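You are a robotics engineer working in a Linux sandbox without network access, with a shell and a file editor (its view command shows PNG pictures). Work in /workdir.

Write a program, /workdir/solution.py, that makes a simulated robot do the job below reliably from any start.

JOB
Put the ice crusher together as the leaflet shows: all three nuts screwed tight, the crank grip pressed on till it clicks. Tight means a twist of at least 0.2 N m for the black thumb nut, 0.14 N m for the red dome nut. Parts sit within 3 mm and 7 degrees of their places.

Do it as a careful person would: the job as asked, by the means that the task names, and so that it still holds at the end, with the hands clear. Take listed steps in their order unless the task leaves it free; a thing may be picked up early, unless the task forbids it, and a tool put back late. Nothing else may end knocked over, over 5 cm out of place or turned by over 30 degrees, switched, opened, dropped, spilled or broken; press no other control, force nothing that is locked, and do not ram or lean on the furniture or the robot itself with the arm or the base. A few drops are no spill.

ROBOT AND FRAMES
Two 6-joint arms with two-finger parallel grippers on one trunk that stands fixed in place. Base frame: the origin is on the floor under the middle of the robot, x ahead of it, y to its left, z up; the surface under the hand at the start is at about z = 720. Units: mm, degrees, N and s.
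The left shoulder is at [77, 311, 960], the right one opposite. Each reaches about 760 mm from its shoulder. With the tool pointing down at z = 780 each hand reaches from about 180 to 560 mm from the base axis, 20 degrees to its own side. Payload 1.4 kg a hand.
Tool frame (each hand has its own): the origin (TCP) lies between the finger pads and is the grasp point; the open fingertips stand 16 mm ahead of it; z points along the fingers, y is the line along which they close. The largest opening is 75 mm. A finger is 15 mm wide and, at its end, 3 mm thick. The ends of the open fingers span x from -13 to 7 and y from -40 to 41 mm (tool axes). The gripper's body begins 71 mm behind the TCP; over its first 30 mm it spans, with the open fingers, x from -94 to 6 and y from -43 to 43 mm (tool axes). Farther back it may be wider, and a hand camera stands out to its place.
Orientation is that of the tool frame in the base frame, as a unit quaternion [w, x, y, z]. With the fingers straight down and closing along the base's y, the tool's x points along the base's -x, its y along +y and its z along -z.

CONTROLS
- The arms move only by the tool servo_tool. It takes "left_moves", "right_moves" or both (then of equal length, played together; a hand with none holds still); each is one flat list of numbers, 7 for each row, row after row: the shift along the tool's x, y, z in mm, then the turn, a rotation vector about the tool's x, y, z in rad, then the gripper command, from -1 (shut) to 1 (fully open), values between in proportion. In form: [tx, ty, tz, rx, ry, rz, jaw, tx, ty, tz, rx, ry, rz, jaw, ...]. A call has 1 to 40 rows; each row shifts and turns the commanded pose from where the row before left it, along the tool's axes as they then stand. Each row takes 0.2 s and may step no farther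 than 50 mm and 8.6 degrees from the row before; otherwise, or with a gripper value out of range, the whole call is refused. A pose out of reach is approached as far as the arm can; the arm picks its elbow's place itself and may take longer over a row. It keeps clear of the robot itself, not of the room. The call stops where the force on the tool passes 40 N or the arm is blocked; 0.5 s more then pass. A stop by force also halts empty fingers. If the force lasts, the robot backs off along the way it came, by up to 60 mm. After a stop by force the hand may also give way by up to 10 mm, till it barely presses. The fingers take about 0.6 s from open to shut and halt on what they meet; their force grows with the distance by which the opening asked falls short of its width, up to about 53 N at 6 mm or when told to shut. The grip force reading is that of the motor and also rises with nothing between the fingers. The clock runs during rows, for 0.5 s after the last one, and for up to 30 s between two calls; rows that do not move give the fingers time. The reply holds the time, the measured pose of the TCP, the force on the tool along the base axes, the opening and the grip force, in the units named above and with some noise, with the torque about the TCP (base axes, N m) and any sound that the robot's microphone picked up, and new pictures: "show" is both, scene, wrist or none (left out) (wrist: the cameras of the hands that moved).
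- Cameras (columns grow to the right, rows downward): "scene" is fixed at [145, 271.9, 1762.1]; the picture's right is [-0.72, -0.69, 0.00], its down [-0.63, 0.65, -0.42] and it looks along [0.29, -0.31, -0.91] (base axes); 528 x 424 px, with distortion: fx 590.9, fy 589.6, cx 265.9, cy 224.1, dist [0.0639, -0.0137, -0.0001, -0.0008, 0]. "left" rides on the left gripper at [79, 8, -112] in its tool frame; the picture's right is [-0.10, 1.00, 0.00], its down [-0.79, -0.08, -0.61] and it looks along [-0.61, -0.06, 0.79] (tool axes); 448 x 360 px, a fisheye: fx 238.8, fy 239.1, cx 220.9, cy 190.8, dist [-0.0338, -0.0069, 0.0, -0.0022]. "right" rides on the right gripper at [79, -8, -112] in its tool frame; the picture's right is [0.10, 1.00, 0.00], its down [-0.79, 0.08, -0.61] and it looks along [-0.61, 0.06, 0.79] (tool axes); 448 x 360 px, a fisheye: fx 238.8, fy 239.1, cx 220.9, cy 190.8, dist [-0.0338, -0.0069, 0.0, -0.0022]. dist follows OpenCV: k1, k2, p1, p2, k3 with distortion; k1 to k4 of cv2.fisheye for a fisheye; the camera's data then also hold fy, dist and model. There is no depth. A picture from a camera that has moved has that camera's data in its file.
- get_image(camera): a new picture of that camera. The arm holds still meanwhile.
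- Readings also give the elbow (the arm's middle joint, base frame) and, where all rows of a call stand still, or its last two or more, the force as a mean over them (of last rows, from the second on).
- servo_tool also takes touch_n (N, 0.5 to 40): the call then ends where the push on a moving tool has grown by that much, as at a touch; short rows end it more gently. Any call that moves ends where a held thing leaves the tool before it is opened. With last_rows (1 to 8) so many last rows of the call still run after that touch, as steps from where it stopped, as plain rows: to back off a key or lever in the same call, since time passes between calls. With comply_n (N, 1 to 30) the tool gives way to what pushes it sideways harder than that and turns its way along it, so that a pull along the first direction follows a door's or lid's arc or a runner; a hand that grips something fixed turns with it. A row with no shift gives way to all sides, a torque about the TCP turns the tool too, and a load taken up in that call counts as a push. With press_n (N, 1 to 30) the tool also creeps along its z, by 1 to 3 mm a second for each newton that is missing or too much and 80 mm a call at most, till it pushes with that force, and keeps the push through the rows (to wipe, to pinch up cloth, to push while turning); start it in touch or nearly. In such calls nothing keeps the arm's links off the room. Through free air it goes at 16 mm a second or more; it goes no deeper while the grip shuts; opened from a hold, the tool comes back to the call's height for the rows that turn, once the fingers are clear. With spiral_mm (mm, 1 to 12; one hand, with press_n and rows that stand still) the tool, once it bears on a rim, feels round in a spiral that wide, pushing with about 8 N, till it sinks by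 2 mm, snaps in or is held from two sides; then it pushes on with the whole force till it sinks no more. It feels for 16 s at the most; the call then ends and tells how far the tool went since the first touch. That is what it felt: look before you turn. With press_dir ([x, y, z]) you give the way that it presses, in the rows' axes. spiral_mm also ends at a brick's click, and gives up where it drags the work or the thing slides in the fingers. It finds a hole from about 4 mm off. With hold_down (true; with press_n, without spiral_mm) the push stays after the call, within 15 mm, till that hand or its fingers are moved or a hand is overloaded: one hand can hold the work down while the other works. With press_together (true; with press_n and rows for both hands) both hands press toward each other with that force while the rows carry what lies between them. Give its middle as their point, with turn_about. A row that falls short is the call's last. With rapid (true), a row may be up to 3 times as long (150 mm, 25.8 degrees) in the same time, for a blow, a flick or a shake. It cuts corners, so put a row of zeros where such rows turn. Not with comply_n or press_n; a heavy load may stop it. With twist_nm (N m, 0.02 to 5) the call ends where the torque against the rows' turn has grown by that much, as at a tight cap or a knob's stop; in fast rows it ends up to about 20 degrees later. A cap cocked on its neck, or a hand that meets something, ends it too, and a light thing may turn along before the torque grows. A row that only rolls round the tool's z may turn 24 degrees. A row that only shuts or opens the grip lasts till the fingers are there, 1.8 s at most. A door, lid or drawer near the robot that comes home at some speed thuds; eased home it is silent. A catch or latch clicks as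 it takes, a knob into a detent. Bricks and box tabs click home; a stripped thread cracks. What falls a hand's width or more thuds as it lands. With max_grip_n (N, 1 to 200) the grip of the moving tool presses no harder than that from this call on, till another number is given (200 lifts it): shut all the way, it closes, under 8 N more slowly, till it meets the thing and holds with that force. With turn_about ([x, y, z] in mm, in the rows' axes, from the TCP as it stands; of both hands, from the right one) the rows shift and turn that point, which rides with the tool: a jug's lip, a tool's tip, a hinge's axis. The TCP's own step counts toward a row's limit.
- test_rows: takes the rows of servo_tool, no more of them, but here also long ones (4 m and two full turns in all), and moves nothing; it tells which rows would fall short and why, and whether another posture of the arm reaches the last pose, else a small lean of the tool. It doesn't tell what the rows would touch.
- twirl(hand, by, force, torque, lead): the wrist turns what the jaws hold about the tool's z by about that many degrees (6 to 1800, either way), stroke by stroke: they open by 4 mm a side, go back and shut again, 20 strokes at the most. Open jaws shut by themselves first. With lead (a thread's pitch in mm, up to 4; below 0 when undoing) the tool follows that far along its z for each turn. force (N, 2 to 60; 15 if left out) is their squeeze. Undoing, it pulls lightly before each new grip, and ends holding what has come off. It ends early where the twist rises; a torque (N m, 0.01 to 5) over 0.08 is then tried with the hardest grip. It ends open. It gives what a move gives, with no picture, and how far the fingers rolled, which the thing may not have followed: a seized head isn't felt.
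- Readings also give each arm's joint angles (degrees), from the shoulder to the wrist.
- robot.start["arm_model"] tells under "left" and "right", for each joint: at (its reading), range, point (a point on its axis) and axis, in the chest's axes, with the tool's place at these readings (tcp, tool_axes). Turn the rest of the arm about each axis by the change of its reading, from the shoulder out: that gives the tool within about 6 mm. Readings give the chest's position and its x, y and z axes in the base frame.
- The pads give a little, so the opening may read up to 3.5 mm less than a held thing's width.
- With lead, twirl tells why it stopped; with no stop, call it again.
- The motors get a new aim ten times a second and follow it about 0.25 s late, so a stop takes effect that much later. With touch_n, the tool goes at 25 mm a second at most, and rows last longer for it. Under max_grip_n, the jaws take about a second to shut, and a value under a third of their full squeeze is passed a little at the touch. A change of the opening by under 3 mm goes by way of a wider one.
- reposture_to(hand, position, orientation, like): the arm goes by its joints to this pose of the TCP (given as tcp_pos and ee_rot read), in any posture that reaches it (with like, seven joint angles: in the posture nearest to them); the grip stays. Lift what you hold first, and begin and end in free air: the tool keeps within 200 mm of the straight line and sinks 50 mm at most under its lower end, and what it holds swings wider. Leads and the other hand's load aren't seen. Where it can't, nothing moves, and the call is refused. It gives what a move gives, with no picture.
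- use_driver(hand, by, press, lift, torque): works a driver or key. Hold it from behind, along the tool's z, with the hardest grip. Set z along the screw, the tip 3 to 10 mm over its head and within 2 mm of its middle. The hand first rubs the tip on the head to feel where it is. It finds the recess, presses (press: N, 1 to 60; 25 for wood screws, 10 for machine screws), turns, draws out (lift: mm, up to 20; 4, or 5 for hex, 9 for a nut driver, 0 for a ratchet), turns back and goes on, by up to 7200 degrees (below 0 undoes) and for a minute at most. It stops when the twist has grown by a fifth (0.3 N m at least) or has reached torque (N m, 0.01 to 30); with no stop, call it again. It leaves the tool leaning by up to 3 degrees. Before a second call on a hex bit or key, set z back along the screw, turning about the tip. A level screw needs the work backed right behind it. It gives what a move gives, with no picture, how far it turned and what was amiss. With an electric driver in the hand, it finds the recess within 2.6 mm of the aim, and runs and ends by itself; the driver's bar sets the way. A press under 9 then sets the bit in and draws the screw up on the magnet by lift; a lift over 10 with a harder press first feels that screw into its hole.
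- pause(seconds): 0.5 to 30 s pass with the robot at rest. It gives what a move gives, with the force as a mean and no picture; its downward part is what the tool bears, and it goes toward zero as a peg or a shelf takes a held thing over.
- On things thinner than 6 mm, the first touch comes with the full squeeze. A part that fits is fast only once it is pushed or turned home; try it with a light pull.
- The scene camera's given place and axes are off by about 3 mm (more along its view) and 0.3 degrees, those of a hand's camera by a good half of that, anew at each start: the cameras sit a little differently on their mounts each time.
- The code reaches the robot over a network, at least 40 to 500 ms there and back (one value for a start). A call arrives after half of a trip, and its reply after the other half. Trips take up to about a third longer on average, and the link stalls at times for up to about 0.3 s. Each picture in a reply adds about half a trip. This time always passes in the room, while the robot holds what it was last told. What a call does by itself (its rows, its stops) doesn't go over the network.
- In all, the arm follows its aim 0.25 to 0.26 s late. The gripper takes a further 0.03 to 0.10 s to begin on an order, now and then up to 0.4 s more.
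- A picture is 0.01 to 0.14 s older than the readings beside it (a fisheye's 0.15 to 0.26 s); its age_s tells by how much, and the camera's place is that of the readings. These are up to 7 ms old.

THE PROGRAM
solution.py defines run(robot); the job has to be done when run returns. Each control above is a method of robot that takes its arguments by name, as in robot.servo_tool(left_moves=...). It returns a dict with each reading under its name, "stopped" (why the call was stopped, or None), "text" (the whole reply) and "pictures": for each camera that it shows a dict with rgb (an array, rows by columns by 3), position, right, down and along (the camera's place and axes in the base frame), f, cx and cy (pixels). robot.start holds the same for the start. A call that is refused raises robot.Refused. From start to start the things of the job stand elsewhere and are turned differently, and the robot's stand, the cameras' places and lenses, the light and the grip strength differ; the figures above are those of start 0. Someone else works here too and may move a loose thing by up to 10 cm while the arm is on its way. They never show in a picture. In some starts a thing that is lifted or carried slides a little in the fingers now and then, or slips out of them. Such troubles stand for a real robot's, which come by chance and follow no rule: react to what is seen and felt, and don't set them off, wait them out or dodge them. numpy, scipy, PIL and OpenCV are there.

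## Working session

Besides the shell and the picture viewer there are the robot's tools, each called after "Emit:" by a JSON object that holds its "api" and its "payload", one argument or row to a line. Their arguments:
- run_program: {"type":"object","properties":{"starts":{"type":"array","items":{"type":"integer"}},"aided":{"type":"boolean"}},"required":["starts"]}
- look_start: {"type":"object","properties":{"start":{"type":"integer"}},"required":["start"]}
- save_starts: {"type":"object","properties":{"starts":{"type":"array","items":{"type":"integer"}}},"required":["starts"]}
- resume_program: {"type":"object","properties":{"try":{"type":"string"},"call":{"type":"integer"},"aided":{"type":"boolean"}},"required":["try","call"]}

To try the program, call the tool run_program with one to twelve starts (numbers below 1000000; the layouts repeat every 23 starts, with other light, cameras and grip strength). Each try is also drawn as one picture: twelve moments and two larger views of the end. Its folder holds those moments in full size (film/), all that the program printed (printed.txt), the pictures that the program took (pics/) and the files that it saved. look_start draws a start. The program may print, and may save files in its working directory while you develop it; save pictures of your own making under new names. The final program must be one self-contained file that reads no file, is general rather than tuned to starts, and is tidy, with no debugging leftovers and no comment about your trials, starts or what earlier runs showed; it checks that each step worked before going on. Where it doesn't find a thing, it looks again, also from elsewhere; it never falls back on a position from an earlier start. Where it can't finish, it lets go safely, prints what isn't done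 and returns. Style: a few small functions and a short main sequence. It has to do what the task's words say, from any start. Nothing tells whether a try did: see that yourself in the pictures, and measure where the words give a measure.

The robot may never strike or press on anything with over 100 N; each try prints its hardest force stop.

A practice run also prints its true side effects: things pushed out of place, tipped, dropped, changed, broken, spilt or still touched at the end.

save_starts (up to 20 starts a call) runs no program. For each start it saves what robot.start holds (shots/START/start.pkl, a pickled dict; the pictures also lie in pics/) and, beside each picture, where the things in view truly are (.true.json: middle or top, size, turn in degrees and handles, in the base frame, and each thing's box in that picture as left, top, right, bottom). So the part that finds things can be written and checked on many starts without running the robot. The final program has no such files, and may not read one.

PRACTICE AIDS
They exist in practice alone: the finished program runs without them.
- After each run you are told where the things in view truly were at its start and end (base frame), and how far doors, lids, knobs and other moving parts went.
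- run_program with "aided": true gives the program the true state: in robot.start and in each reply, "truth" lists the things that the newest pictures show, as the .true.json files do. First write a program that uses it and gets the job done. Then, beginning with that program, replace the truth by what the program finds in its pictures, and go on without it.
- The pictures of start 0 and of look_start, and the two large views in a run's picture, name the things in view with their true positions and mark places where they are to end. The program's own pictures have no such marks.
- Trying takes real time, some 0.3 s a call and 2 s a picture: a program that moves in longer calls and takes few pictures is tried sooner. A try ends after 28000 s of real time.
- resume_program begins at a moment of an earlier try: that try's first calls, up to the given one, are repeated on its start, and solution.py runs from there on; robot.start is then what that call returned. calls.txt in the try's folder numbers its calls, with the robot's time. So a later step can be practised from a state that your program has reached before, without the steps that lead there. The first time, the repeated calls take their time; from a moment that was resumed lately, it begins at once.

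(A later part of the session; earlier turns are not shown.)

```bash
cd /workdir; ls; ls src dev; wc -l src/*; cat dev/seg.sh; cat dev/sum.sh; cat dev/tr.py
```

```text
dev
pics
runs
shots
solution.py
src
start0
tmp
dev:
__pycache__
base0.py
boxfit.py
crk.py
crk2.py
crk3.py
diag.py
ed.py
exp.py
exp2.py
harness.py
inhand.py
inhand2.py
inhand3.py
kin0.py
last.sh
lint.py
load.py
models0.py
mont.py
ovl.py
ovm.py
plan.py
plan_crank.py
plan_lying.py
probe_head.py
seg.sh
slides.py
sum.sh
t_arc.py
t_arm.py
t_arm2.py
t_board.py
t_c2.py
t_c3.py
t_c4.py
t_c5.py
t_chest.py
t_chest2.py
t_col.py
t_crank.py
t_det.py
t_det2.py
t_det3.py
t_det4.py
t_det5.py
t_det6.py
t_det7.py
t_drift.py
t_finger.py
t_finger2.py
t_flank.py
t_geom.py
t_hand.py
t_hand2.py
t_hex.py
t_hex2.py
t_hex3.py
t_hex4.py
t_l.py
t_mount.py
t_near.py
t_route.py
t_sag.py
t_show.py
t_steel.py
t_stiff.py
t_surv.py
t_track.py
t_trunk.py
t_trunk2.py
t_trunk3.py
t_trunk4.py
t_v.py
t_v2.py
t_world.py
tl.py
top.py
tr.py
tru.py
tune.py
viz.py

src:
00_head.py
10_solids.py
20_parts.py
30_vision.py
40_arm.py
50_bench.py
60_plan.py
70_hands.py
80_find.py
90_main.py
    88 src/00_head.py
   160 src/10_solids.py
    90 src/20_parts.py
   220 src/30_vision.py
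   241 src/40_arm.py
   165 src/50_bench.py
   335 src/60_plan.py
   447 src/70_hands.py
   203 src/80_find.py
   137 src/90_main.py
  2086 total
#!/bin/bash
# seg.sh run step [lines] [skip]
cd /workdir; grep -v 'look_over' runs/$1/dev.txt | sed -n "/^== $2 /,/^== $(($2+1)) /p" | sed -E 's/^ +look (c[0-9]+) t([0-9]+) (look<)?/ \1 \2 /; s/-0\.0/0/g; s/([[ ])0\.0/\10/g; s/ d\[[^]]*\]//' | cut -c1-150 | tail -n +$((${4:-0}+1)) | head -${3:-60}
#!/bin/bash
cd /workdir; for d in runs/$1_start*; do echo "### $d"; grep -E '^(==|Setback|Stopped|The ice| survey| drag|Traceback|[A-Za-z]*Error| search)' $d/dev.txt | sed -E 's/^== ([0-9]+) ([a-z]+) c([0-9]+) t([0-9]+) cpu ([0-9]+)/[\1 \2 c\3 t\4]/' | tr '\n' ' ' | cut -c1-${2:-2500}; echo; done
"""wraps the program's functions with terse logging"""
from harness import *
import functools
def truth_for(b,p):
    for e in b.robot.log[::-1]:
        if e['call']=='get_image':
            c=moved(p.T,np.array([29.5*(p.name=='crank'),0,MID[p.name]])); ts=[t for t in e['rep'].get('truth') or [] if NAMES.get(t['name'])==p.name]
            if not ts: return None,None
            t=min(ts,key=lambda t:np.linalg.norm(t['centre']-c)); return t,c-t['centre']
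def f1(v): return '['+' '.join('%.1f'%x for x in np.ravel(v))+']'
def wrap_(owner,name,before=None,after=None):
    f=getattr(owner,name)
    @functools.wraps(f)
    def g(*a,**k):
        if before: before(*a,**k)
        r=f(*a,**k)
        if after: after(r,*a,**k)
        return r
    setattr(owner,name,g)
def now(b): return 'c%d t%.0f'%(b.robot.n,max(a.reply['time_s'] for a in b.arms))
def after_look(v,b,arm,*subs):
    who=sys._getframe(2).f_code.co_name
    if who=='watch': who=sys._getframe(3).f_code.co_name+'<'+sys._getframe(4).f_code.co_name
    s='  look %s %s %s'%(now(b),who,arm.side[0])
    if subs:
        p=subs[-1]; t,e=truth_for(b,p); ray=unit(p.T[:3,3]-v.camera.T[:3,3])
        s+=' %s sup %.2f d%s'%(p.name,support([v],p),f1(to_twist(inv(p.belief)@p.local)))
        if t: s+=' err%s tilt %d/%.0f'%(f1(e),t['tilt'],tilt_of(p.T))+(' yaw %.0f'%wrap(heading(p.T[:2,0])-t['yaw'],180) if p.name in('housing','hopper','crank') else '')
        if len(subs)>1: st=b.part('stand'); s+=' st %.2f'%support([v],*[x for x in b.parts if st in x.chain()]); t,e=truth_for(b,st); s+=f1(e[:2]) if t else ''
    print(s)
    b.robot.log[-1]['state']=dict(n=b.robot.n,who=who,cam=v.camera.T,hand=arm.hand.T,width=arm.width,side=arm.side,board=b.board.T,parts=[(p.name,p.T,bool(b.holder(p))) for p in b.known],sub=b.known.index(subs[-1]) if subs and subs[-1] in b.known else None)
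wrap_(S.Bench,'look',None,after_look)
def after_send(r,arm,*a,**k):
    x=[l[:110] for l in extra(arm.reply) if 'mean force' not in l and 'stops so far' not in l and 'torque grew' not in l]
    if x: print('  !',sys._getframe(2).f_code.co_name,'c%d'%arm.robot.n,*x)
wrap_(S.Arm,'send',None,after_send)
wrap_(S,'take',lambda b,arm,p,G: print(' take',p.name,now(b),arm.side,'pitch %.0f'%(180-tilt_of(G)),'at',f1(p.T[:3,3]),'q',arm.model.joints_for(p.T@G).round()),lambda r,b,arm,p,G: print('  width',arm.width))
wrap_(S.Fitting,'approach',None,lambda r,f: print('  q',f.arm.q.round()))
def true_crank(arm,f):
    T={NAMES.get(t['name']):t for t in arm.reply.get('truth') or []}
    if f.part.name!='crank' or 'crank' not in T or 'rotor' not in T: return ''
    c,r=T['crank'],T['rotor']; return ' T z%d tilt %d ph %d rot %d'%(c['centre'][2],c['tilt'],wrap(c['yaw']-r['yaw'],60),r['yaw'])
def after_hex(r,b,seat):
    t,e=truth_for(b,seat.parent); print('  hexagon',now(b),t and 'err %.0f'%wrap(heading(seat.parent.T[:2,0])-t['yaw'],60))
wrap_(S,'read_hexagon',None,after_hex)
def after_lean(tag):
    def g(r,arm,*a):
        f=sys._getframe(2).f_locals.get('self')
        if isinstance(f,S.Fitting):
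            way=unit(unit((f.part.T-arm.camera.T)[:3,3]*[1,1,0])+spin(2,arm.q[0])[:3,0]); m=-f.misses()@np.array([way,np.cross(UP,way)]).T
            print('   %s c%d %s rise %.1f h %.1f'%(sys._getframe(2).f_code.co_name+tag,arm.robot.n,f1(m),f.rise()-f.entry,forward(arm.q)[2,3]-f.rim)+true_crank(arm,f))
    return g
wrap_(S.Arm,'lean',None,after_lean(''))
wrap_(S.Arm,'rub',None,after_lean(''))
wrap_(S.Fitting,'scan',None,lambda r,f,*a: print('   ->',r,a))
wrap_(S.Fitting,'swing',None,lambda r,f,L: print('   swing to %.0f'%heading(f.part.T[:2,0])+true_crank(f.arm,f)))
wrap_(S.Fitting,'lower',None,lambda r,f: print('   lowered %.1f'%f.rise()+true_crank(f.arm,f)))
def after_bear(r,arm,push):
    f=sys._getframe(2).f_locals.get('fitting')
    if f: print('   bear',push,f1(f.misses()),'F',arm.force if hasattr(arm,'force') else arm.reply[arm.side+'_contact_force'])
wrap_(S.Arm,'bear',None,after_bear)
wrap_(S.Screwing,'reach',lambda s: print('  screw',s.arm.side,'pitch %.0f'%(180-tilt_of(s.pinch)),s.first,s.last))
wrap_(S.Screwing,'stroke',None,lambda r,s: print('   stroke',r,'M %.2f w %.1f'%(s.arm.twist,s.arm.width)))
def after_wring(r,s): print('   wring',r,now(s.bench),[e['rep'][s.arm.side+'_moment'][2] for e in s.bench.robot.log[-14:] if e['call']=='servo_tool'])
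wrap_(S.Screwing,'wring',None,after_wring)
def before_install(b,name,x):
    k=list(STEPS).index((name,x)); print('==',k,name,now(b),'cpu %.0f'%time.process_time()); b.results=None; checkpoint(b,k); b.robot.save()
wrap_(S,'install',before_install)
def all_truth(b):
    out={}
    for e in b.robot.log:
        for t in e['rep'].get('truth') or []:
            if t['name'] in NAMES: out.setdefault(NAMES[t['name']],[]).append(t)
    return out
SC={}
def after_detect(r,b,views,p):
    if sys._getframe(2).f_code.co_name=='survey' and r: SC[p.name]=min(SC.get(p.name,9),max([f.support for f in b.results]+[0])); return
    print(' detect',p.name,r,now(b),f1(p.T[:3,3]),'tilt %.0f'%tilt_of(p.T),'best %.2f'%max([f.support for f in b.results]+[0]))
wrap_(S,'detect',None,after_detect)
def after_survey(r,b):
    T=all_truth(b); s=' survey '+now(b)
    for p in b.parts:
        c=moved(p.T,np.array([29.5*(p.name=='crank'),0,MID[p.name]])); t=min(T.get(p.name,[])[::-1],key=lambda t:np.linalg.norm(t['centre']-c),default=None)
        s+=' %s %s'%(p.name,'LOST' if p not in b.known else '?' if not t else '%.0f'%np.linalg.norm(t['centre']-c)+(' (tilt %.0f/%.0f)'%(t['tilt'],tilt_of(p.T)))*bool(t['tilt']>3 or tilt_of(p.T)>3))
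    print(s); print('  scores',' '.join('%s %.2f'%x for x in SC.items()))
wrap_(S,'survey',None,after_survey)
wrap_(S,'set_down',lambda b,arm,T: print(' set_down',arm.load.name,now(b),f1(T[:3,3]),'pitch %.0f'%(180-tilt_of(T))))
wrap_(S,'drag',lambda b,st,berth: print(' drag',now(b),f1(st.T[:2,3]),'%.0f'%heading(st.T[:2,0]),'to',f1(berth[:2,3]),'%.0f'%heading(berth[:2,0])))
def after_haul(r,arm,P): print('  hauled c%d left'%arm.robot.n,f1((P[-1]-arm.hand.T)[:3,3]),'of %.0f'%np.linalg.norm((P[-1]-P[0])[:3,3]),[(round(np.linalg.norm(e['rep'][arm.side+'_contact_force'])),*[t['tilt'] for t in e['rep'].get('truth') or [] if t['name']=='crusher stand']) for e in arm.robot.log[-9:] if e['call']=='servo_tool'])
wrap_(S.Arm,'haul',None,after_haul)
wrap_(S,'rake',lambda b,p: print(' rake',p.name,now(b),f1(p.T[:3,3])))
wrap_(S,'search',lambda b,p: print(' search',p.name,now(b)))
def whole(robot,cap=4500,screw=True):
    robot=begin(robot); robot.cap=cap
    if not screw: noscrew()
    try: S.run(robot)
    except Capped: print('Stopped: CAP')
    except Exception:
        import traceback; traceback.print_exc(file=sys.stdout); raise
    finally: robot.save()
def noscrew():
    real=S.Screwing.run
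    S.Screwing.run=lambda s: real(s) if s.nut.name=='dome' else print('  (no screwing)',s.arm.side,'pitch %.0f'%(180-tilt_of(s.pinch)),s.first,s.last)
def onward(robot,run,k,call,upto=12,cap=4500,screw=True):
    robot=begin(robot,call); b=restore(robot,run,k); robot.cap=cap
    for p in b.parts: p.reshape(SHAPES[p.name],4)
    if not screw: noscrew()
    try:
        for step in STEPS[k:upto]: S.install(b,*step)
        print('done')
    except Setback as e: print('Stopped',e)
    except Capped: print('Stopped: CAP'); return
    except Exception:
        import traceback; traceback.print_exc(file=sys.stdout); raise
    finally: robot.save()
    S.stand_clear(b); robot.save()
def after_shoot(v,b,arm): b.robot.log[-1]['shot']=dict(q=arm.q,hand=arm.hand.T,info=arm.hand.info,mount=arm.camera.local,width=arm.width,side=arm.side)
wrap_(S.Bench,'shoot',None,after_shoot)
def port(old,robot):
    """a new Bench from an old checkpoint"""
    st=robot.start; robot.start=pickle.load(open('/workdir/shots/23/start.pkl','rb')); b=S.Bench(robot); robot.start=st; b.board.put(old.board.T,None,S.FLAT); m={}
    for a,o in zip(b.arms,old.arms): a.model=o.model; a.camera.local=o.camera.local; a.friction=o.friction; a.command=o.command; a.jaw=o.jaw; a.read(robot.start); m[o.hand]=a.hand
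    for p in old.parts: m[p]=Body(p.name,SHAPES[p.name]); b.parts.append(m[p])
    for p in old.parts:
        if p.parent is None: m[p].put(p.T,None,S.FLAT)
        elif p.parent.name=='hand': m[p].put(p.local,m[p.parent],S.IN_HAND); b.holder(m[p]).load=m[p]
    for p in old.parts:
        if p.parent is not None and p.parent.name=='stand':
            k=S.KINDS[p.name]; base=b.part(k.base); L=inv(base.T)@b.part('stand').T@p.belief; m[p].put(shift(L[0,3]*(p.name=='nut'),0,k.seat)@spin(2,heading(L[:2,0])),base,S.SEATED)
    return b
```

```bash
cd /workdir; cat src/70_*
```

```text
# ---------------------------------------------------------------- taking parts and laying them down

SURE = .16                              # the least support for a thing that is really there


def glance(bench, arm, part, least=SURE):
    """Measures a part's pose afresh; a poor view leaves it as it was."""
    view = bench.look(arm, part)
    found = support([view], part)
    if found < least:
        raise Setback(f'the {part.name} is not where it should be')
    if found < SURE:
        part.local = part.belief
    elif part.parent is None:
        bench.lay(part, part.T, view.camera.T[:3, 3])


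def holds(arm, part):
    width = span(part, inv(part.T) @ arm.hand.T)
    return max(width - 6, .3) < arm.width < width + 4


def grasp(bench, arm, part, pinch, lift):
    """Comes down from so high and pinches a part."""
    bench.handled, arm.pinch = part, pinch
    arm.set_jaw(Chooser(bench, part).opening(arm, part, pinch)[1])
    bench.visit(arm, withdrawn(part.T @ pinch, lift))
    glance(bench, arm, part, SURE * .5 if bench.mishaps else SURE)
    arm.go(withdrawn(part.T @ pinch, 14), within=2.5)
    glance(bench, arm, part, SURE * .4)
    arm.go(part.T @ pinch, 6, within=2)
    arm.open_to(0)
    if not holds(arm, part):
        raise Setback(f'the fingers missed the {part.name}')


def take(bench, arm, part, pinch):
    """Pinches a part and lifts it."""
    lift = HOVER if part.parent is None else KINDS[part.name].clear + 20
    grasp(bench, arm, part, pinch, lift)
    miss, flat = to_twist(inv(arm.hand.T) @ part.T @ pinch), part.name == 'crank'
    for axis in [np.cross([0, 1, 0], pinch[2, :3]), pinch[2, :3]][:1 + flat]:       # the pads centre it and square it up
        miss[1], miss[3:] = 0, miss[3:] - axis * (axis @ miss[3:])
    part.put(from_twist(miss) @ inv(pinch), arm.hand, firmness(1.5, 1.5, 1.5, .6, .6, .7 if flat else 3))
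    arm.load, below = part, arm.hand.T
    lifted = arm.go(withdrawn(below, lift)) and holds(arm, part)
    if not lifted or support([bench.look(arm, part)], part) < SURE * .7:
        if holds(arm, part):
            arm.go(below, 6, free=False)
        part.put(part.T)
        let_go(arm, lift)
        raise Setback(f'the {part.name} did not come up')


def let_go(arm, up):
    """Opens the fingers and draws them away."""
    arm.open_to(arm.width + 16)
    arm.load = None
    arm.go(withdrawn(arm.hand.T, up))


def set_down(bench, arm, T):
    """Lays the held part down where it touches the table with the hand at T."""
    part = arm.load
    bench.travel(arm, raised(T, 30))
    bench.look(arm, part)
    skin = moved(T @ part.local, part.skin)
    T = raised(T, (bench.ground(skin) - skin[:, 2]).max())
    arm.go(raised(T, 6), within=3)
    arm.go(T, 3, free=False)
    bench.lay(part, settled(part, part.T))
    let_go(arm, HOVER)
    part.info = firmness(5, 5, 1, 1, 1, 8)
    glance(bench, arm, part)


def put_aside(bench, arm):
    """Sets the held part down, as upright as may be, where there is room."""
    part, rests = arm.load, Rests(bench, arm.load)
    for tilt, spot in itertools.product((0, 90, 180), rests.spots):
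        cost, T = min(rests.ways(arm, inv(part.local), spot, tilt), key=lambda way: way[0], default=(np.inf, None))
        if cost < 8:
            return set_down(bench, arm, T)
    raise Setback(f'there is no room to lay the {part.name} down')


def rake(bench, part):
    """Draws a part nearer under the shut fingers of a hand that lies on its side."""
    plan, bench.handled = choose_rake(bench, part), part
    if not plan:
        raise Setback(f'no hand can take the {part.name}')
    arm, T, stroke = plan
    arm.set_jaw(0)
    bench.visit(arm, shift(*summit(part) + 22 * UP) @ T)
    glance(bench, arm, part)
    arm.go(shift(*summit(part) + 10 * UP) @ T, 6, within=2)
    arm.go(shift(*summit(part)) @ T, 3, free=False)
    arm.go(shift(*summit(part) + stroke) @ T, 3, free=False)
    arm.go(raised(arm.hand.T, 35))
    part.put(shift(*stroke) @ part.T)
    search(bench, part)


def relocate(bench, part, goals=()):
    """Brings a part to a handier place, and nearer to upright if it has fallen."""
    plan = choose_detour(bench, part, goals)
    if not plan:
        return rake(bench, part)
    take(bench, plan[0], part, plan[1])
    set_down(bench, plan[0], plan[2])


def clear_away(bench, parts, zones):
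    """Lays some parts down outside some zones, each given by its points."""
    bench.kept_free = zones
    for part in parts:
        relocate(bench, part)
    bench.kept_free = []


def fetch(bench, part, goals):
    """Gets a part into a hand, by way of the table if it must be turned or passed over; gives the hand and the goal."""
    for _ in range(5):
        plan = choose(bench, part, goals)
        if plan:
            take(bench, plan[0], part, plan[1])
            return plan[0], plan[2]
        other = None if grasps(bench, part) else hindrance(bench, part)
        if other:
            clear_away(bench, [other], [part.T[:3, 3] + tube('hole', 0, 170, 0, 1).skin(20)])
        else:
            relocate(bench, part, goals)
    raise Setback(f'no hand can take the {part.name} to its place')


# ---------------------------------------------------------------- fitting parts

PUSH, CANT = 2.2, 4
LANDINGS = ((3, 0), (5.5, 0), (3, 1.5), (3, -1.5), (0, 0), (5.5, 2.5), (5.5, -2.5), (8, 0))      # how far short and aside
MOUTHS = {'housing': [(-STUD, 0, 22), (STUD, 0, 22)], 'hopper': [(-STUD, 0, 0), (STUD, 0, 0)]}
LEAD_INS = {'lid': 10.2, 'crank': 9.8}                  # these first pass over a thinner tip that is so long


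class Fitting:
    """A held part on its way to its seat."""

    def __init__(self, bench, arm, seat):
        self.bench, self.arm, self.part, self.seat = bench, arm, arm.load, seat
        self.kind, self.mouths = KINDS[self.part.name], np.array(MOUTHS.get(self.part.name, [(0, 0, 0)]), float)
        self.entry, self.rim = self.kind.entry + LEAD_INS.get(self.part.name, 0), -np.inf

    def over(self, rise):
        """The hand's pose with the part so far over its seat."""
        return raised(self.seat.T, rise) @ inv(self.part.local)

    def holes(self):
        return moved(self.part.T, self.mouths)

    def misses(self):
        """From the part's holes to where they belong."""
        return moved(self.seat.T, self.mouths) - self.holes()

    def rise(self):
        return -self.misses()[:, 2].min()

    def astray(self):
        return np.hypot(*self.misses()[:, :2].T).max()

    def depth(self):
        """How far the part has surely sunk: by the pictures, or by the readings since it bore on the rim."""
        return max(self.entry - self.rise() - 2, self.rim - forward(self.arm.q)[2, 3])

    def look(self):
        view = watch(self.bench, self.arm, self.seat, self.part)
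        if not holds(self.arm, self.part) or support([view], self.part) < SURE * .7:
            raise Setback(f'the {self.part.name} has slipped')

    def approach(self):
        self.bench.travel(self.arm, self.over(self.kind.clear + 22))
        self.look()
        if self.kind.clear > self.entry + 14:
            self.arm.go(self.over(self.kind.clear + 10), 8, within=2)

    def hover(self):
        self.arm.go(self.over(self.entry + 6), 8, within=2)
        self.arm.anchor()
        self.look()

    def land(self, offset):
        """Sets the part down on the rim, with its holes so far from their places."""
        for _ in range(5):
            drift = self.arm.slopes(self.holes()) @ self.arm.shoulder_step(self.entry - self.rise())
            by = self.misses() + offset - drift
            if np.hypot(*by[:, :2].T).max() > .7:
                self.arm.nudge(self.holes(), by)
        self.arm.lean(self.rise() - self.entry, PUSH)
        if abs(self.rise() - self.entry) < 3.5:
            self.rim = max(self.rim, forward(self.arm.q)[2, 3])

    def sunk(self):
        """Whether the part has gone on; if it seems so, it must also go deeper."""
        if self.depth() > 1.2:
            self.arm.lean(min(self.rise() - self.kind.release, 5), PUSH + 1)
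        near = 5 if self.part.radius < 20 else 7
        return self.astray() < near and self.depth() > min(.55 * (self.entry - self.kind.release), 4)

    def scan(self, short, aside, pace=3, sway=2.3):
        """A picture tells little about distance: so the part lands short, and is rubbed onward till it drops."""
        arm, step = self.arm, np.zeros(6)
        way = unit(unit((self.part.T - arm.camera.T)[:3, 3] * [1, 1, 0]) + spin(2, arm.q[0])[:3, 0])
        self.land(aside * np.cross(UP, way) - short * way)
        step[[1, 3, 4]] = np.linalg.solve(arm.slopes(self.holes()).mean(0)[:, [1, 3, 4]], pace * way)
        aim = arm.pushing(PUSH) + [0, 0, 0, np.sign(step[3]) * arm.friction[3] / 2, 0, 0]
        for k in range(8):
            if self.sunk():
                return True
            if k == 7 or self.astray() > 10 or self.misses().mean(0) @ way < -max(short, 3.5):
                break
            arm.rub(aim + k * step, aim + (k + 1) * step, (-1) ** k * np.array([0, sway, len(self.mouths) - 1]))
        arm.hoist(self.entry + 4 - self.rise())
        return False

    def enter(self, play=0):
        """Sets the part on whatever it meets next, with which it has so much play."""
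        for short, aside in LANDINGS:
            self.hover()
            if self.scan(short - play, aside):
                return
        raise Setback(f'the {self.part.name} does not go on')

    def lead_in(self):
        if self.entry > self.kind.entry:
            self.enter(3)
            self.entry, self.rim = self.kind.entry, -np.inf

    def swing(self, local):
        """Turns the seat, and the part with it about its own foot."""
        rise, self.seat.local, self.rim = self.rise(), local, -np.inf
        poses = glide(self.part.T, raised(self.seat.T, rise), 4)
        self.arm.follow([self.arm.model.joints_for(T @ inv(self.part.local)) for T in poses], free=False)

    def lower(self):
        """Slides the part straight down from where it has gone on."""
        arm, part = self.arm, self.part
        part.put(inv(arm.hand.T) @ shift(*self.misses().mean(0)[:2]) @ part.T, arm.hand, part.info)
        for _ in range(4):
            arm.go(self.over(self.kind.release - 2), 5, free=False)
            if self.rise() < self.kind.release + 2.5:
                break
            arm.rub(*[arm.pushing(PUSH + 1)] * 2, (2, 2.3, 0))

    def release(self, rise=0):
        """Lets go, and checks that the part then sits so far over its seat."""
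        self.part.put(raised(self.seat.local, rise), self.seat.parent, SEATED)
        let_go(self.arm, max(50, self.kind.clear - self.kind.release + 15))
        check_seat(self.bench, self.arm, self.part, self.seat, rise)


def watch(bench, arm, seat, part):
    """Measures the assembly under a seat, and the part that belongs there."""
    stand = bench.part('stand')
    view = bench.look(arm, *seat.parent.chain(), part)
    if support([view], *[b for b in bench.parts if stand in b.chain()]) < SURE:
        raise Setback('the stand is not where it should be')
    stand.belief = stand.local
    if seat.parent.info is SWIVELS:
        crank = seat.parent
        crank.belief = shift(z=KINDS['crank'].seat) @ spin(2, heading(crank.local[:2, 0])) @ spin(1, 2.3)
    return view


def check_seat(bench, arm, part, seat, rise=0, slack=2.2):
    """Makes sure that a part sits so far over its seat; else it is noted where it hangs, or as lost."""
    crank = part.name == 'crank'
    for attempt in range(arm is None, 3):
        if attempt:
            arm, T = choose_view(bench, moved(seat.T, part.middle * 1.6 * UP), [arm] if arm else bench.arms, attempt - 1)
            bench.visit(arm, T)
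        part.put(raised(seat.local, rise) @ spin(1, 4 * crank), seat.parent, firmness(.7, .7, 3, 2, 2, 3 + 4 * crank))
        view = watch(bench, arm, seat, part)
        off = to_twist(inv(part.belief) @ part.local)
        if support([view], part) > SURE * (1 + crank / 2) and abs(off[2]) < slack + 2.3 * crank and np.hypot(*off[3:5]) < 5:
            return part.put(turned(part.belief, off[5]), seat.parent, SWIVELS if crank else SEATED)
    poses = []
    for height, turn in itertools.product(np.arange(0, KINDS[part.name].entry + 3, 6), range(-45, 46, 15) if crank else [0]):
        part.put(raised(seat.local, height) @ spin(2, turn), seat.parent, firmness(2, 2, 3, 5, 5, 5))
        sweep([view], part, [part])
        fit([view], [part], [part], (4, 2))
        poses.append((support([view], part), part.local))
    found, local = max(poses, key=lambda pair: pair[0])
    seat.local = shift(*seat.local[:3, 3]) @ spin(2, heading(local[:2, 0]))
    part.put(local, seat.parent, LEANING) if found > SURE else part.put(seat.T)
    raise Setback(f'the {part.name} does not sit right')


def insert(fitting):
    fitting.lead_in()
    fitting.enter()
    fitting.lower()


def hexagon_fit(view, centre):
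    """For each heading from 0 to 59 degrees: how well the near rim of the rotor's hexagon shows with a flat that way."""
    angles = heading(view.camera.T[:3, 3] - centre) + np.arange(-75, 76, 5)
    radii = 6 / np.cos(wrap(angles - np.arange(60)[:, None], 60) * DEG)
    rim = centre + np.stack([radii * np.cos(angles * DEG), radii * np.sin(angles * DEG), 0 * radii], -1)
    down = unit((view.project(rim - UP) - view.project(rim)).mean((0, 1)))
    slips = np.mgrid[-1.5:1.6:.5, -1:1.1:.5].reshape(2, -1).T @ [down, down[::-1] * [1, -1]]
    pixels, light = view.project(rim) + slips[:, None, None], np.log(view.rgb.mean(2) + 10)
    return (lookup(light, pixels - .7 * down) - lookup(light, pixels + .7 * down)).mean(2).max(0)


def read_hexagon(bench, seat):
    """Finds out from two sides how the rotor is turned."""
    rotor, fits = seat.parent, 0
    for skip in range(2):
        arm, T = choose_view(bench, moved(rotor.T, 98 * UP), bench.arms, skip, (35, 55, 80))
        bench.visit(arm, T)
        fits = fits + hexagon_fit(watch(bench, arm, seat, bench.part('lid')), moved(rotor.T, 98 * UP))
    rotor.put(rotor.belief @ spin(2, fits.argmax() - heading(rotor.T[:2, 0])), rotor.parent, SEATED)


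def engage(fitting):
    """Sets the crank on the rotor's hexagon, with its near side hanging a little to catch, and turns it along the stand."""
    arm, seat, crank, chooser = fitting.arm, fitting.seat, fitting.part, Chooser(fitting.bench, fitting.part)
    straight, goal, cant = seat.local, seat.T, from_twist(np.r_[0, 0, 0, -CANT * crank.local[1, :3]])
    for trial, aside in ((0, 0), (0, 1.5), (6, -1.5), (-6, 0), (0, -1.5), (11, 0), (-11, 1.5)):
        turn = chooser.meshing(arm, crank, goal, arm.pinch, trial)[1]
        fitting.swing(straight @ spin(2, turn) @ cant)
        fitting.lead_in()
        fitting.hover()
        if fitting.scan(6.5, aside, 2.1, 3):
            for local in straight @ spin(2, turn), straight:
                fitting.swing(local)
                fitting.lower()
            return arm.rub(*[arm.pushing(PUSH + 1)] * 2, (1, 1.2, 0))
    raise Setback('the crank does not go on')


def press(fitting):
    """Pushes the grip down till it has clicked."""
    arm = fitting.arm
    fitting.enter(2.5)
    fitting.lower()
    for force in range(6, 22, 3):
        if not arm.clicked and fitting.rise() > -5:
            arm.bear(force)
    arm.bear(0)
    if not arm.clicked:
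        raise Setback('the grip does not click')
    with contextlib.suppress(Setback):
        straighten(fitting)


def straighten(fitting):
    """Turns the crank, by its grip, till it lies along the stand."""
    arm, crank = fitting.arm, fitting.seat.parent
    for _ in range(4):
        fitting.look()
        askew = wrap(heading(crank.T[:2, 0]) - heading(fitting.bench.part('stand').T[:2, 0]), 180)
        if abs(askew) < 2.5:
            break
        held = inv(fitting.seat.T) @ arm.hand.T
        crank.put(turned(crank.belief, -askew), crank.parent, SWIVELS)
        arm.go(fitting.seat.T @ held, 3, within=1.5, free=False)


# ---------------------------------------------------------------- screwing

TIGHT = {'nut': .34, 'dome': .24}       # N m beyond the joints' friction, with a margin


class Screwing:
    """A hand that turns a nut down its thread, stroke by stroke."""

    def __init__(self, bench, nut, seat):
        self.bench, self.nut, self.seat, self.idle = bench, nut, seat, [.08]
        plan = choose_strokes(bench, nut, shift(*seat.T[:3, 3]))
        if not plan:
            raise Setback(f'no hand can turn the {nut.name}')
        self.arm, self.pinch, self.first, self.last = plan
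        self.opening = KINDS[nut.name].width + 12

    def hold(self, angle, rise=0):
        return shift(*self.seat.T[:2, 3], self.nut.T[2, 3] + rise) @ spin(2, angle) @ self.pinch

    def swing(self, start, end, rise, **options):
        angles = np.linspace(start, end, int(abs(end - start) / 7.5) + 2)[1:]
        return self.arm.follow([self.arm.model.joints_for(self.hold(a, rise)) for a in angles], **options)

    def measure(self):
        self.nut.put(shift(*self.seat.local[:2, 3], self.nut.local[2, 3]), self.seat.parent, firmness(.5, .5, 1.5, 1, 1, 3))
        if support([watch(self.bench, self.arm, self.seat, self.nut)], self.nut) < SURE * .7:
            self.nut.put(self.nut.T)
            raise Setback(f'the {self.nut.name} has come off')
        self.nut.local[2, 3] = np.clip(self.nut.local[2, 3], self.seat.local[2, 3], self.seat.local[2, 3] + 8)

    def reach(self):
        self.arm.set_jaw(self.opening)
        self.bench.visit(self.arm, self.hold(self.first, 30))
        self.measure()

    def grip(self, force):
        self.arm.go(self.hold(self.first, 1.5), 6, within=2)
        self.arm.open_to(0, force)

    def go_back(self):
        """Lets go and swings to where a stroke begins."""
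        self.arm.open_to(self.opening)
        turn = heading((self.arm.hand.T @ inv(self.pinch))[:2, 0])
        middle = (self.first + self.last) / 2
        self.swing(middle + wrap(turn - middle), self.first, 2)
        self.arm.anchor()

    def stroke(self):
        """A light stroke; tells whether the nut ran free all the way."""
        self.grip(15)
        free = self.swing(self.first, self.last, 0, free=False, twist_nm=.12)
        self.idle += [self.arm.twist] * free
        return free

    def wring(self):
        """A slow and firm stroke; tells whether the nut got tight."""
        self.grip(40)
        wanted = TIGHT[self.nut.name] + np.clip(np.median(self.idle), 0, .2)
        for angle in np.arange(self.first - 4, max(self.last, self.first - 90), -4):
            self.arm.follow([self.arm.model.joints_for(self.hold(angle, 1))], free=False)
            if self.arm.twist > wanted:
                self.arm.send([self.arm.q])
                return True
        return False

    def run(self):
        self.reach()
        for count in range(1, int(4500 / (self.first - self.last))):
            free = self.stroke()
            self.go_back()
            if not free:
                if self.wring():
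                    let_go(self.arm, 50)
                    return check_seat(self.bench, self.arm, self.nut, self.seat)
                self.go_back()
            if count % 3 == 0 or not free:
                self.measure()
        raise Setback(f'the {self.nut.name} does not get tight')
```

```bash
cd /workdir; cat src/90_* src/80_*
```

```text
# ---------------------------------------------------------------- the job

def drag(bench, stand, berth):
    """Pulls the stand over the board by one of its posts."""
    arm, pinch, goal = choose_pull(bench, stand, berth)
    grasp(bench, arm, stand, pinch, 25)
    held, hinge = inv(stand.T) @ arm.hand.T, adjoint(shift(*-POST))
    arm.haul([T @ held for T in glide(stand.T, goal, 2)])
    stand.put(trailed(stand.T, moved(arm.hand.T @ inv(held), POST)), None, hinge.T @ firmness(4, 4, .05, .05, .05, 7) @ hinge)
    let_go(arm, 30)
    glance(bench, arm, stand)


def draw_near(bench, stand):
    """Brings a stand that is too far off within reach, after clearing its way."""
    if not handy(bench, stand.T, 548):
        berth, blocking = choose_berth(bench, stand)
        clear_away(bench, blocking, [moved(T, stand.solids[0].skin(15)) for T in glide(stand.T, berth, 20)])
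        for _ in range(8):
            if max(np.linalg.norm(moved(facing(berth, stand.T) - stand.T, s * POST)) for s in SIDES) > 22:
                drag(bench, stand, berth)


def prepare(bench):
    """Gets the stand ready, and fetches the parts out from behind it."""
    draw_near(bench, bench.part('stand'))
    for part in barred(bench):
        for _ in range(3):
            if not grasps(bench, part) and choose_rake(bench, part):
                rake(bench, part)
        if choose_detour(bench, part, ()):
            relocate(bench, part)


def mount(bench, part, seat):
    """Takes a part to its seat and sets it on."""
    turns = (0, 180) if part.name in ('housing', 'hopper', 'crank') else TURNS
    if part.name == 'crank' and part.parent is None:
        read_hexagon(bench, seat)
    arm, goal = fetch(bench, part, [pose(seat.T[:3, 3], bench.part('stand').T[:3, :3]) @ spin(2, a) for a in turns])
    seat.local = seat.local @ spin(2, heading((inv(seat.T) @ goal)[:2, 0]))
    fitting, arm.clicked = Fitting(bench, arm, seat), False
    fitting.approach()
    {'crank': engage, 'grip': press}.get(part.name, insert)(fitting)
    fitting.release(KINDS[part.name].release if part.name in TIGHT else 0)


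def back_off(bench, arm):
    """Draws a hand up out of whatever it was doing; it keeps only what it really holds."""
    if arm.load and not holds(arm, arm.load):
        arm.load.put(arm.load.T)
        arm.load = None
    if arm.load:
        near = np.hypot(*(arm.load.T - bench.part('stand').T)[:2, 3]) < 100
        top = max(moved(part.T, part.skin)[:, 2].max() for part in bench.known if not bench.holder(part))
        arm.go(raised(arm.hand.T, max((top if near else BOARD) + 15 - arm.load.T[2, 3], 5)), 8)
    elif Room(bench).gap(hand_hulls(arm, arm.width), arm.hand.T, 25) < 25:
        arm.open_to(min(75, arm.width + 14))
        arm.go(withdrawn(arm.hand.T, 50))
    arm.anchor()


def recheck(bench, stand):
    """Looks at the stand, and searches for it if it has gone."""
    if stand in bench.known:
        with contextlib.suppress(Setback):
            arm, T = choose_view(bench, moved(stand.T, stand.middle), bench.arms, 0, (170, 240))
            bench.visit(arm, T)
            return glance(bench, arm, stand, PLAIN)
    search(bench, stand)


def recover(bench, part, seat):
    """Frees the hands after a setback, and finds out where the stand and the part now are."""
    for arm in bench.arms:
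        bench.mishaps.append((arm.side, arm.q))
        back_off(bench, arm)
        if arm.load:
            put_aside(bench, arm)
    recheck(bench, bench.part('stand'))
    if not seated(part) and np.hypot(*(part.T - seat.T)[:2, 3]) < 25:
        thread = KINDS[part.name].release / 2 * (part.name in TIGHT)
        with contextlib.suppress(Setback):
            check_seat(bench, None, part, seat, thread, thread + 2.2)
    for loose in dict.fromkeys([bench.handled, part]):
        if loose in bench.parts[1:] and loose.parent is None:
            search(bench, loose)


def seated(part):
    return part.parent is not None and part.info is not LEANING


def install(bench, name, x):
    """Carries out one step of the leaflet, with fresh tries after setbacks."""
    seat = Body('seat', local=shift(x, 0, KINDS[name].seat), parent=bench.part(KINDS[name].base))
    part = min((part for part in bench.parts if part.name == name and part.parent is None),
               key=lambda part: np.linalg.norm(part.T - seat.T))
    bench.mishaps, bench.kept_free = [], []
    for attempt in range(7):
        try:
            if attempt or part not in bench.known:
                recover(bench, part, seat)
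            if name == 'cup':
                prepare(bench)
            if not seated(part):
                mount(bench, part, seat)
            if name in TIGHT:
                Screwing(bench, part, seat).run()
            return
        except Setback as trouble:
            print(f'Setback: {trouble}.')
    raise Setback(f'the {name} could not be fitted')


def stand_clear(bench):
    """Lays down what a hand still holds and takes both hands away."""
    for arm in bench.arms:
        with contextlib.suppress(Setback, bench.robot.Refused):
            back_off(bench, arm)
            if arm.load:
                put_aside(bench, arm)
        with contextlib.suppress(Setback, bench.robot.Refused):
            bench.park(arm)


def run(robot):
    bench, steps = Bench(robot), list(STEPS)
    try:
        survey(bench)
        while steps:
            install(bench, *steps[0])
            steps.pop(0)
        print('The ice crusher is put together.')
    except (Setback, robot.Refused) as trouble:
        print(f'Stopped: {trouble}. Not done: {", ".join(name for name, _ in steps)}.')
    stand_clear(bench)
# ---------------------------------------------------------------- finding things

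LAYERS = np.array([3, 7, 11, 15, 20, 26, 32, 38, 48, 58, 68, 82, 96, 112])
PLAIN = .25                             # the least support for a thing that is newly found
FALLEN = 5                              # by so many edge points a fallen pose must beat an upright one
FALLS = {'nut': (90, 180), 'dome': (90, 180), 'cup': (90,), 'bush': (90,), 'ring': (90,), 'rotor': (90,), 'grip': (90,)}
EASIEST_FIRST = ('stand', 'housing', 'lid', 'hopper', 'bush', 'dome', 'grip', 'nut', 'ring', 'cup', 'crank', 'rotor')
Find = collections.namedtuple('Find', 'support T edges score')


def attitudes(body, tilt):
    """The poses in which a body may lie with its axis tilted so far and its middle over the origin."""
    lying = spin(1, tilt) @ shift(*-body.middle)
    lying = raised(lying, -moved(lying, body.skin)[:, 2].min())
    yaws = range(0, 360 if body.name == 'crank' or tilt == 90 else 180 if body.name in WINGED else 1, 20 if tilt else 6)
    return [spin(2, yaw) @ lying for yaw in yaws]


class Lattice:
    """Points over the table, and how well some views agree on a material at them, apart from the known parts."""

    def __init__(self, bench, views, half=(470, 240), step=4):
        self.views, self.frame, self.step, self.maps = views, bench.board.T, step, {}
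        self.floor = moved(self.frame, np.mgrid[-half[0]:half[0]:step, -half[1]:half[1]:step, :1][..., 0].transpose(1, 2, 0))
        self.floor[..., 2] = bench.ground(self.floor.reshape(-1, 3)).reshape(self.floor.shape[:2])
        self.shown = [np.float32(view.usable & ~view.covered(bench.known, 1)) for view in views]
        self.table = (self.agreement('wood', 0) > .4).sum(0) > 15 if bench.board.info is not None else True

    def agreement(self, look, layer):
        if (look, layer) not in self.maps:
            total, count = np.log(.1), 1
            for view, shown in zip(self.views, self.shown):
                pixels = view.project(self.floor + LAYERS[layer] * UP)
                weight = 2 * lookup(shown, pixels)
                total, count = total + weight * lookup(view.materials[look], pixels), count + weight
            self.maps[look, layer] = np.exp(total / count)
        return self.maps[look, layer]

    def match(self, skins, turn):
        """For each place: how much better a body, so turned, agrees with the views than the space around it does."""
        skins = [(look, moved(turn, skin)) for look, skin in skins]
        reach, score = int(max(abs(skin[:, :2]).max() for _, skin in skins) / self.step) + 5, 0
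        shapes = {look: np.zeros((len(LAYERS), 2 * reach + 1, 2 * reach + 1), bool) for look, _ in skins}
        for look, skin in skins:
            i, j = (skin[:, :2] / self.step + reach).round().astype(int).T
            shapes[look][abs(skin[:, 2:] - LAYERS).argmin(1), i, j] = True
        solid = np.any(list(shapes.values()), axis=0)
        halo = ndimage.maximum_filter(solid, (1, 7, 7)) & ~ndimage.maximum_filter(solid, 3)
        for look, shape in shapes.items():
            for k in np.flatnonzero(shape.any((1, 2))):
                kernel = shape[k] - halo[k] * min(shape[k].sum() / halo[k].sum().clip(1), 1.)
                score = score + cv2.filter2D(self.agreement(look, k), -1, kernel, borderType=cv2.BORDER_REPLICATE)
        return score / solid.sum()

    def candidates(self, body, tilt, count):
        """The likeliest poses of a body whose axis is tilted so far, each with its score."""
        skins = [(s.look, s.skin(self.step * .7)) for s in body.solids if s.look in TINTS]
        turns = attitudes(body, tilt)
        scores = np.array([self.match(skins, turn) for turn in turns])
        best = scores.max(0) * (np.maximum.accumulate(np.atleast_1d(self.table)))
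        peaks = sorted(np.argwhere(best == ndimage.maximum_filter(best, 9)), key=lambda cell: -best[tuple(cell)])
        return [(best[i, j], pose(self.floor[i, j], self.frame[:3, :3]) @ turns[scores[:, i, j].argmax()])
                for i, j in peaks[:count]]


def leanings(bench, part, T):
    """The ways in which a part at about this pose may rest: flat, or leaning on the board's edge."""
    skin = moved(T, part.skin)
    out = moved(inv(bench.board.T), skin.mean(0))[:2] / [299, 149]
    axis = bench.board.T[:3, :3] @ np.cross(UP, np.r_[np.sign(out) * (abs(out) == abs(out).max()), 0])
    for lean in (0, 12, 24) if np.ptp(bench.ground(skin)) and part.name != 'stand' else (0,):
        leant = from_twist(np.r_[skin.mean(0), lean * axis]) @ shift(*-skin.mean(0)) @ T
        points = moved(leant, part.skin)
        yield raised(leant, (bench.ground(points) - points[:, 2]).max())


def verify(bench, views, part, T, score):
    """Fits a part to the nearest views from a first guess."""
    middle = moved(T, part.middle)
    views = [view for view in views if view.holds(view.project(middle[None]))[0]]
    views = sorted(views, key=lambda view: np.linalg.norm(view.camera.T[:3, 3] - middle))[:4]
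    own = adjoint(inv(T) @ shift(*middle))
    part.put(T, None, np.linalg.inv(own @ np.diag([4, 4, 1, 3, 3, 6]) ** 2 @ own.T))
    for view in views:
        view.bodies = [bench.board, *bench.known]
    fit(views, [part], [part], (5, 3, 2))
    return Find(support(views, part), part.local, (evidence(views, part) - .25).sum(), score)


def detect(bench, views, part):
    """Looks for a part all over some views; tells whether it is found."""
    before = part.T
    part.put(before)
    lattice, tilts = Lattice(bench, views), (0, *FALLS.get(part.name, ()))
    guesses = [guess for tilt in tilts for guess in lattice.candidates(part, tilt, 3 if tilt else 7)]
    least = .35 * max(score for score, _ in guesses)
    finds = [verify(bench, views, part, trial, score)
             for score, T in guesses if score >= least for trial in leanings(bench, part, T)]
    taken = cKDTree(Room(bench, part).points)
    finds = [find for find in finds if np.mean(taken.query(moved(find.T, part.skin))[0] < 4) < .2]
    bench.results = finds
    best = max(finds, key=lambda find: find.support + find.score / 2, default=None)
    if best is None or best.support < PLAIN:
        part.put(before)
        return False
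    rivals = [find for find in finds if np.linalg.norm(moved(find.T - best.T, part.middle)) < 12]
    middle = moved(best.T, part.middle)
    if part.radius < 25 and any(45 < tilt_of(find.T) < 135 and find.support > .7 * best.support for find in rivals):
        floor = shift(*middle[:2], bench.ground(middle[None])[0])
        rivals += [verify(bench, views, part, floor @ T, 0) for T in attitudes(part, 90)]
    bench.results = finds + rivals
    bench.lay(part, max(rivals, key=lambda find: find.edges - FALLEN * (tilt_of(find.T) > 45)).T)
    return True


def overview(bench):
    """Views from high up, which need nothing to be known."""
    views = []
    for arm in bench.arms:
        for turn, reach in ((15, 270), (-35, 340)):
            bench.visit(arm, arm.model.shoulder @ spin(2, turn * arm.sign) @ shift(reach, 0, 15) @ aimed(0, 0))
            view = bench.shoot(arm)
            sweep([view], arm.camera, arm.fingers)
            fit([view], [arm.camera], arm.fingers, (6, 4, 2))
            views.append(view.freeze(arm, bench.chest))
    return views


def find_board(bench, views):
    """Finds the board, and by it the true poses from which the views were taken."""
    bench.board.put(shift(430, 0, TABLE) @ spin(2, -90))
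    T = Lattice(bench, views, (750, 380), 8).candidates(bench.board, 0, 1)[0][1]
    T = pose((*T[:2, 3], TABLE), T[:3, :3]) @ spin(2, 180 * (T[:2, 1] @ T[:2, 3] < 0))
    free, results = [bench.board] + [view.camera.parent for view in views], []
    for guess in (0, -30, 30):
        bench.board.put(T @ shift(guess), None, firmness(40, 40, .05, .05, .05, 8))
        for view, hand in zip(views, free[1:]):
            view.bodies, hand.local = [bench.board], hand.belief
        for reaches in ((12, 8, 5), (8, 5, 3, 2)):
            for view, hand in zip(views, free[1:]):
                sweep([view], hand)
            fit(views, free, None, reaches)
        offs = [(to_twist(inv(hand.belief) @ hand.local), hand.info) for hand in free[1:]]
        doubt = sum(off @ info @ off for off, info in offs) / 250
        results.append((support(views, bench.board) - doubt, [body.local for body in free]))
    found, poses = max(results, key=lambda result: result[0])
    for body, local in zip(free, poses):
        body.local = local
    if found < .2:
        raise Setback('the board is nowhere to be seen')


def look_over(bench, points, skip=0, distances=(230, 270)):
    """Views onto some points of the table."""
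    views, plans = [], []
    for point in points:
        with contextlib.suppress(Setback):
            plans.append(choose_view(bench, point, bench.arms, skip, distances))
    for arm, T in sorted(plans, key=lambda plan: plan[0].sign):
        with contextlib.suppress(Setback):
            bench.visit(arm, T)
            views.append(bench.look(arm).freeze(arm, bench.chest))
    return views


def all_over(bench):
    return moved(bench.board.T, np.array(list(itertools.product((-230, 0, 230), (-100, 100), [0]))))


def make_sure(bench, views, part):
    """Which way up a nut or a fallen part lies shows only from close by; tells whether it is still found."""
    if part.name != 'nut' and tilt_of(part.T) < 45:
        return True
    return detect(bench, views + look_over(bench, [moved(part.T, part.middle)], 0, (45, 80, 130, 200)), part)


def search(bench, part):
    """Finds a part that is not where it was: nearby at first, then all over the table."""
    near, views = np.r_[part.T[:2, 3], BOARD + 70 * (part.name == 'stand')], []
    part.put(part.T)
    for attempt in range(4):
        around = near + np.array([(0, 0, 0), (-50, 80, 0), (-50, -80, 0)])
        views += look_over(bench, all_over(bench) if attempt % 2 else around, attempt // 2)
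        if views and detect(bench, views, part) and make_sure(bench, views, part):
            return
    raise Setback(f'the {part.name} is nowhere to be seen')


def survey(bench):
    """Finds the board and the stand from high up, and then all the parts from nearer."""
    views = overview(bench)
    find_board(bench, views)
    for part in bench.parts:
        part.put(bench.board.T)
    detect(bench, views, bench.part('stand'))
    views += look_over(bench, all_over(bench))
    parts = sorted(bench.parts, key=lambda part: EASIEST_FIRST.index(part.name))
    for part in parts:
        detect(bench, views, part)
    for part in parts:
        if part not in bench.known or not make_sure(bench, views, part):
            with contextlib.suppress(Setback):
                search(bench, part)
```

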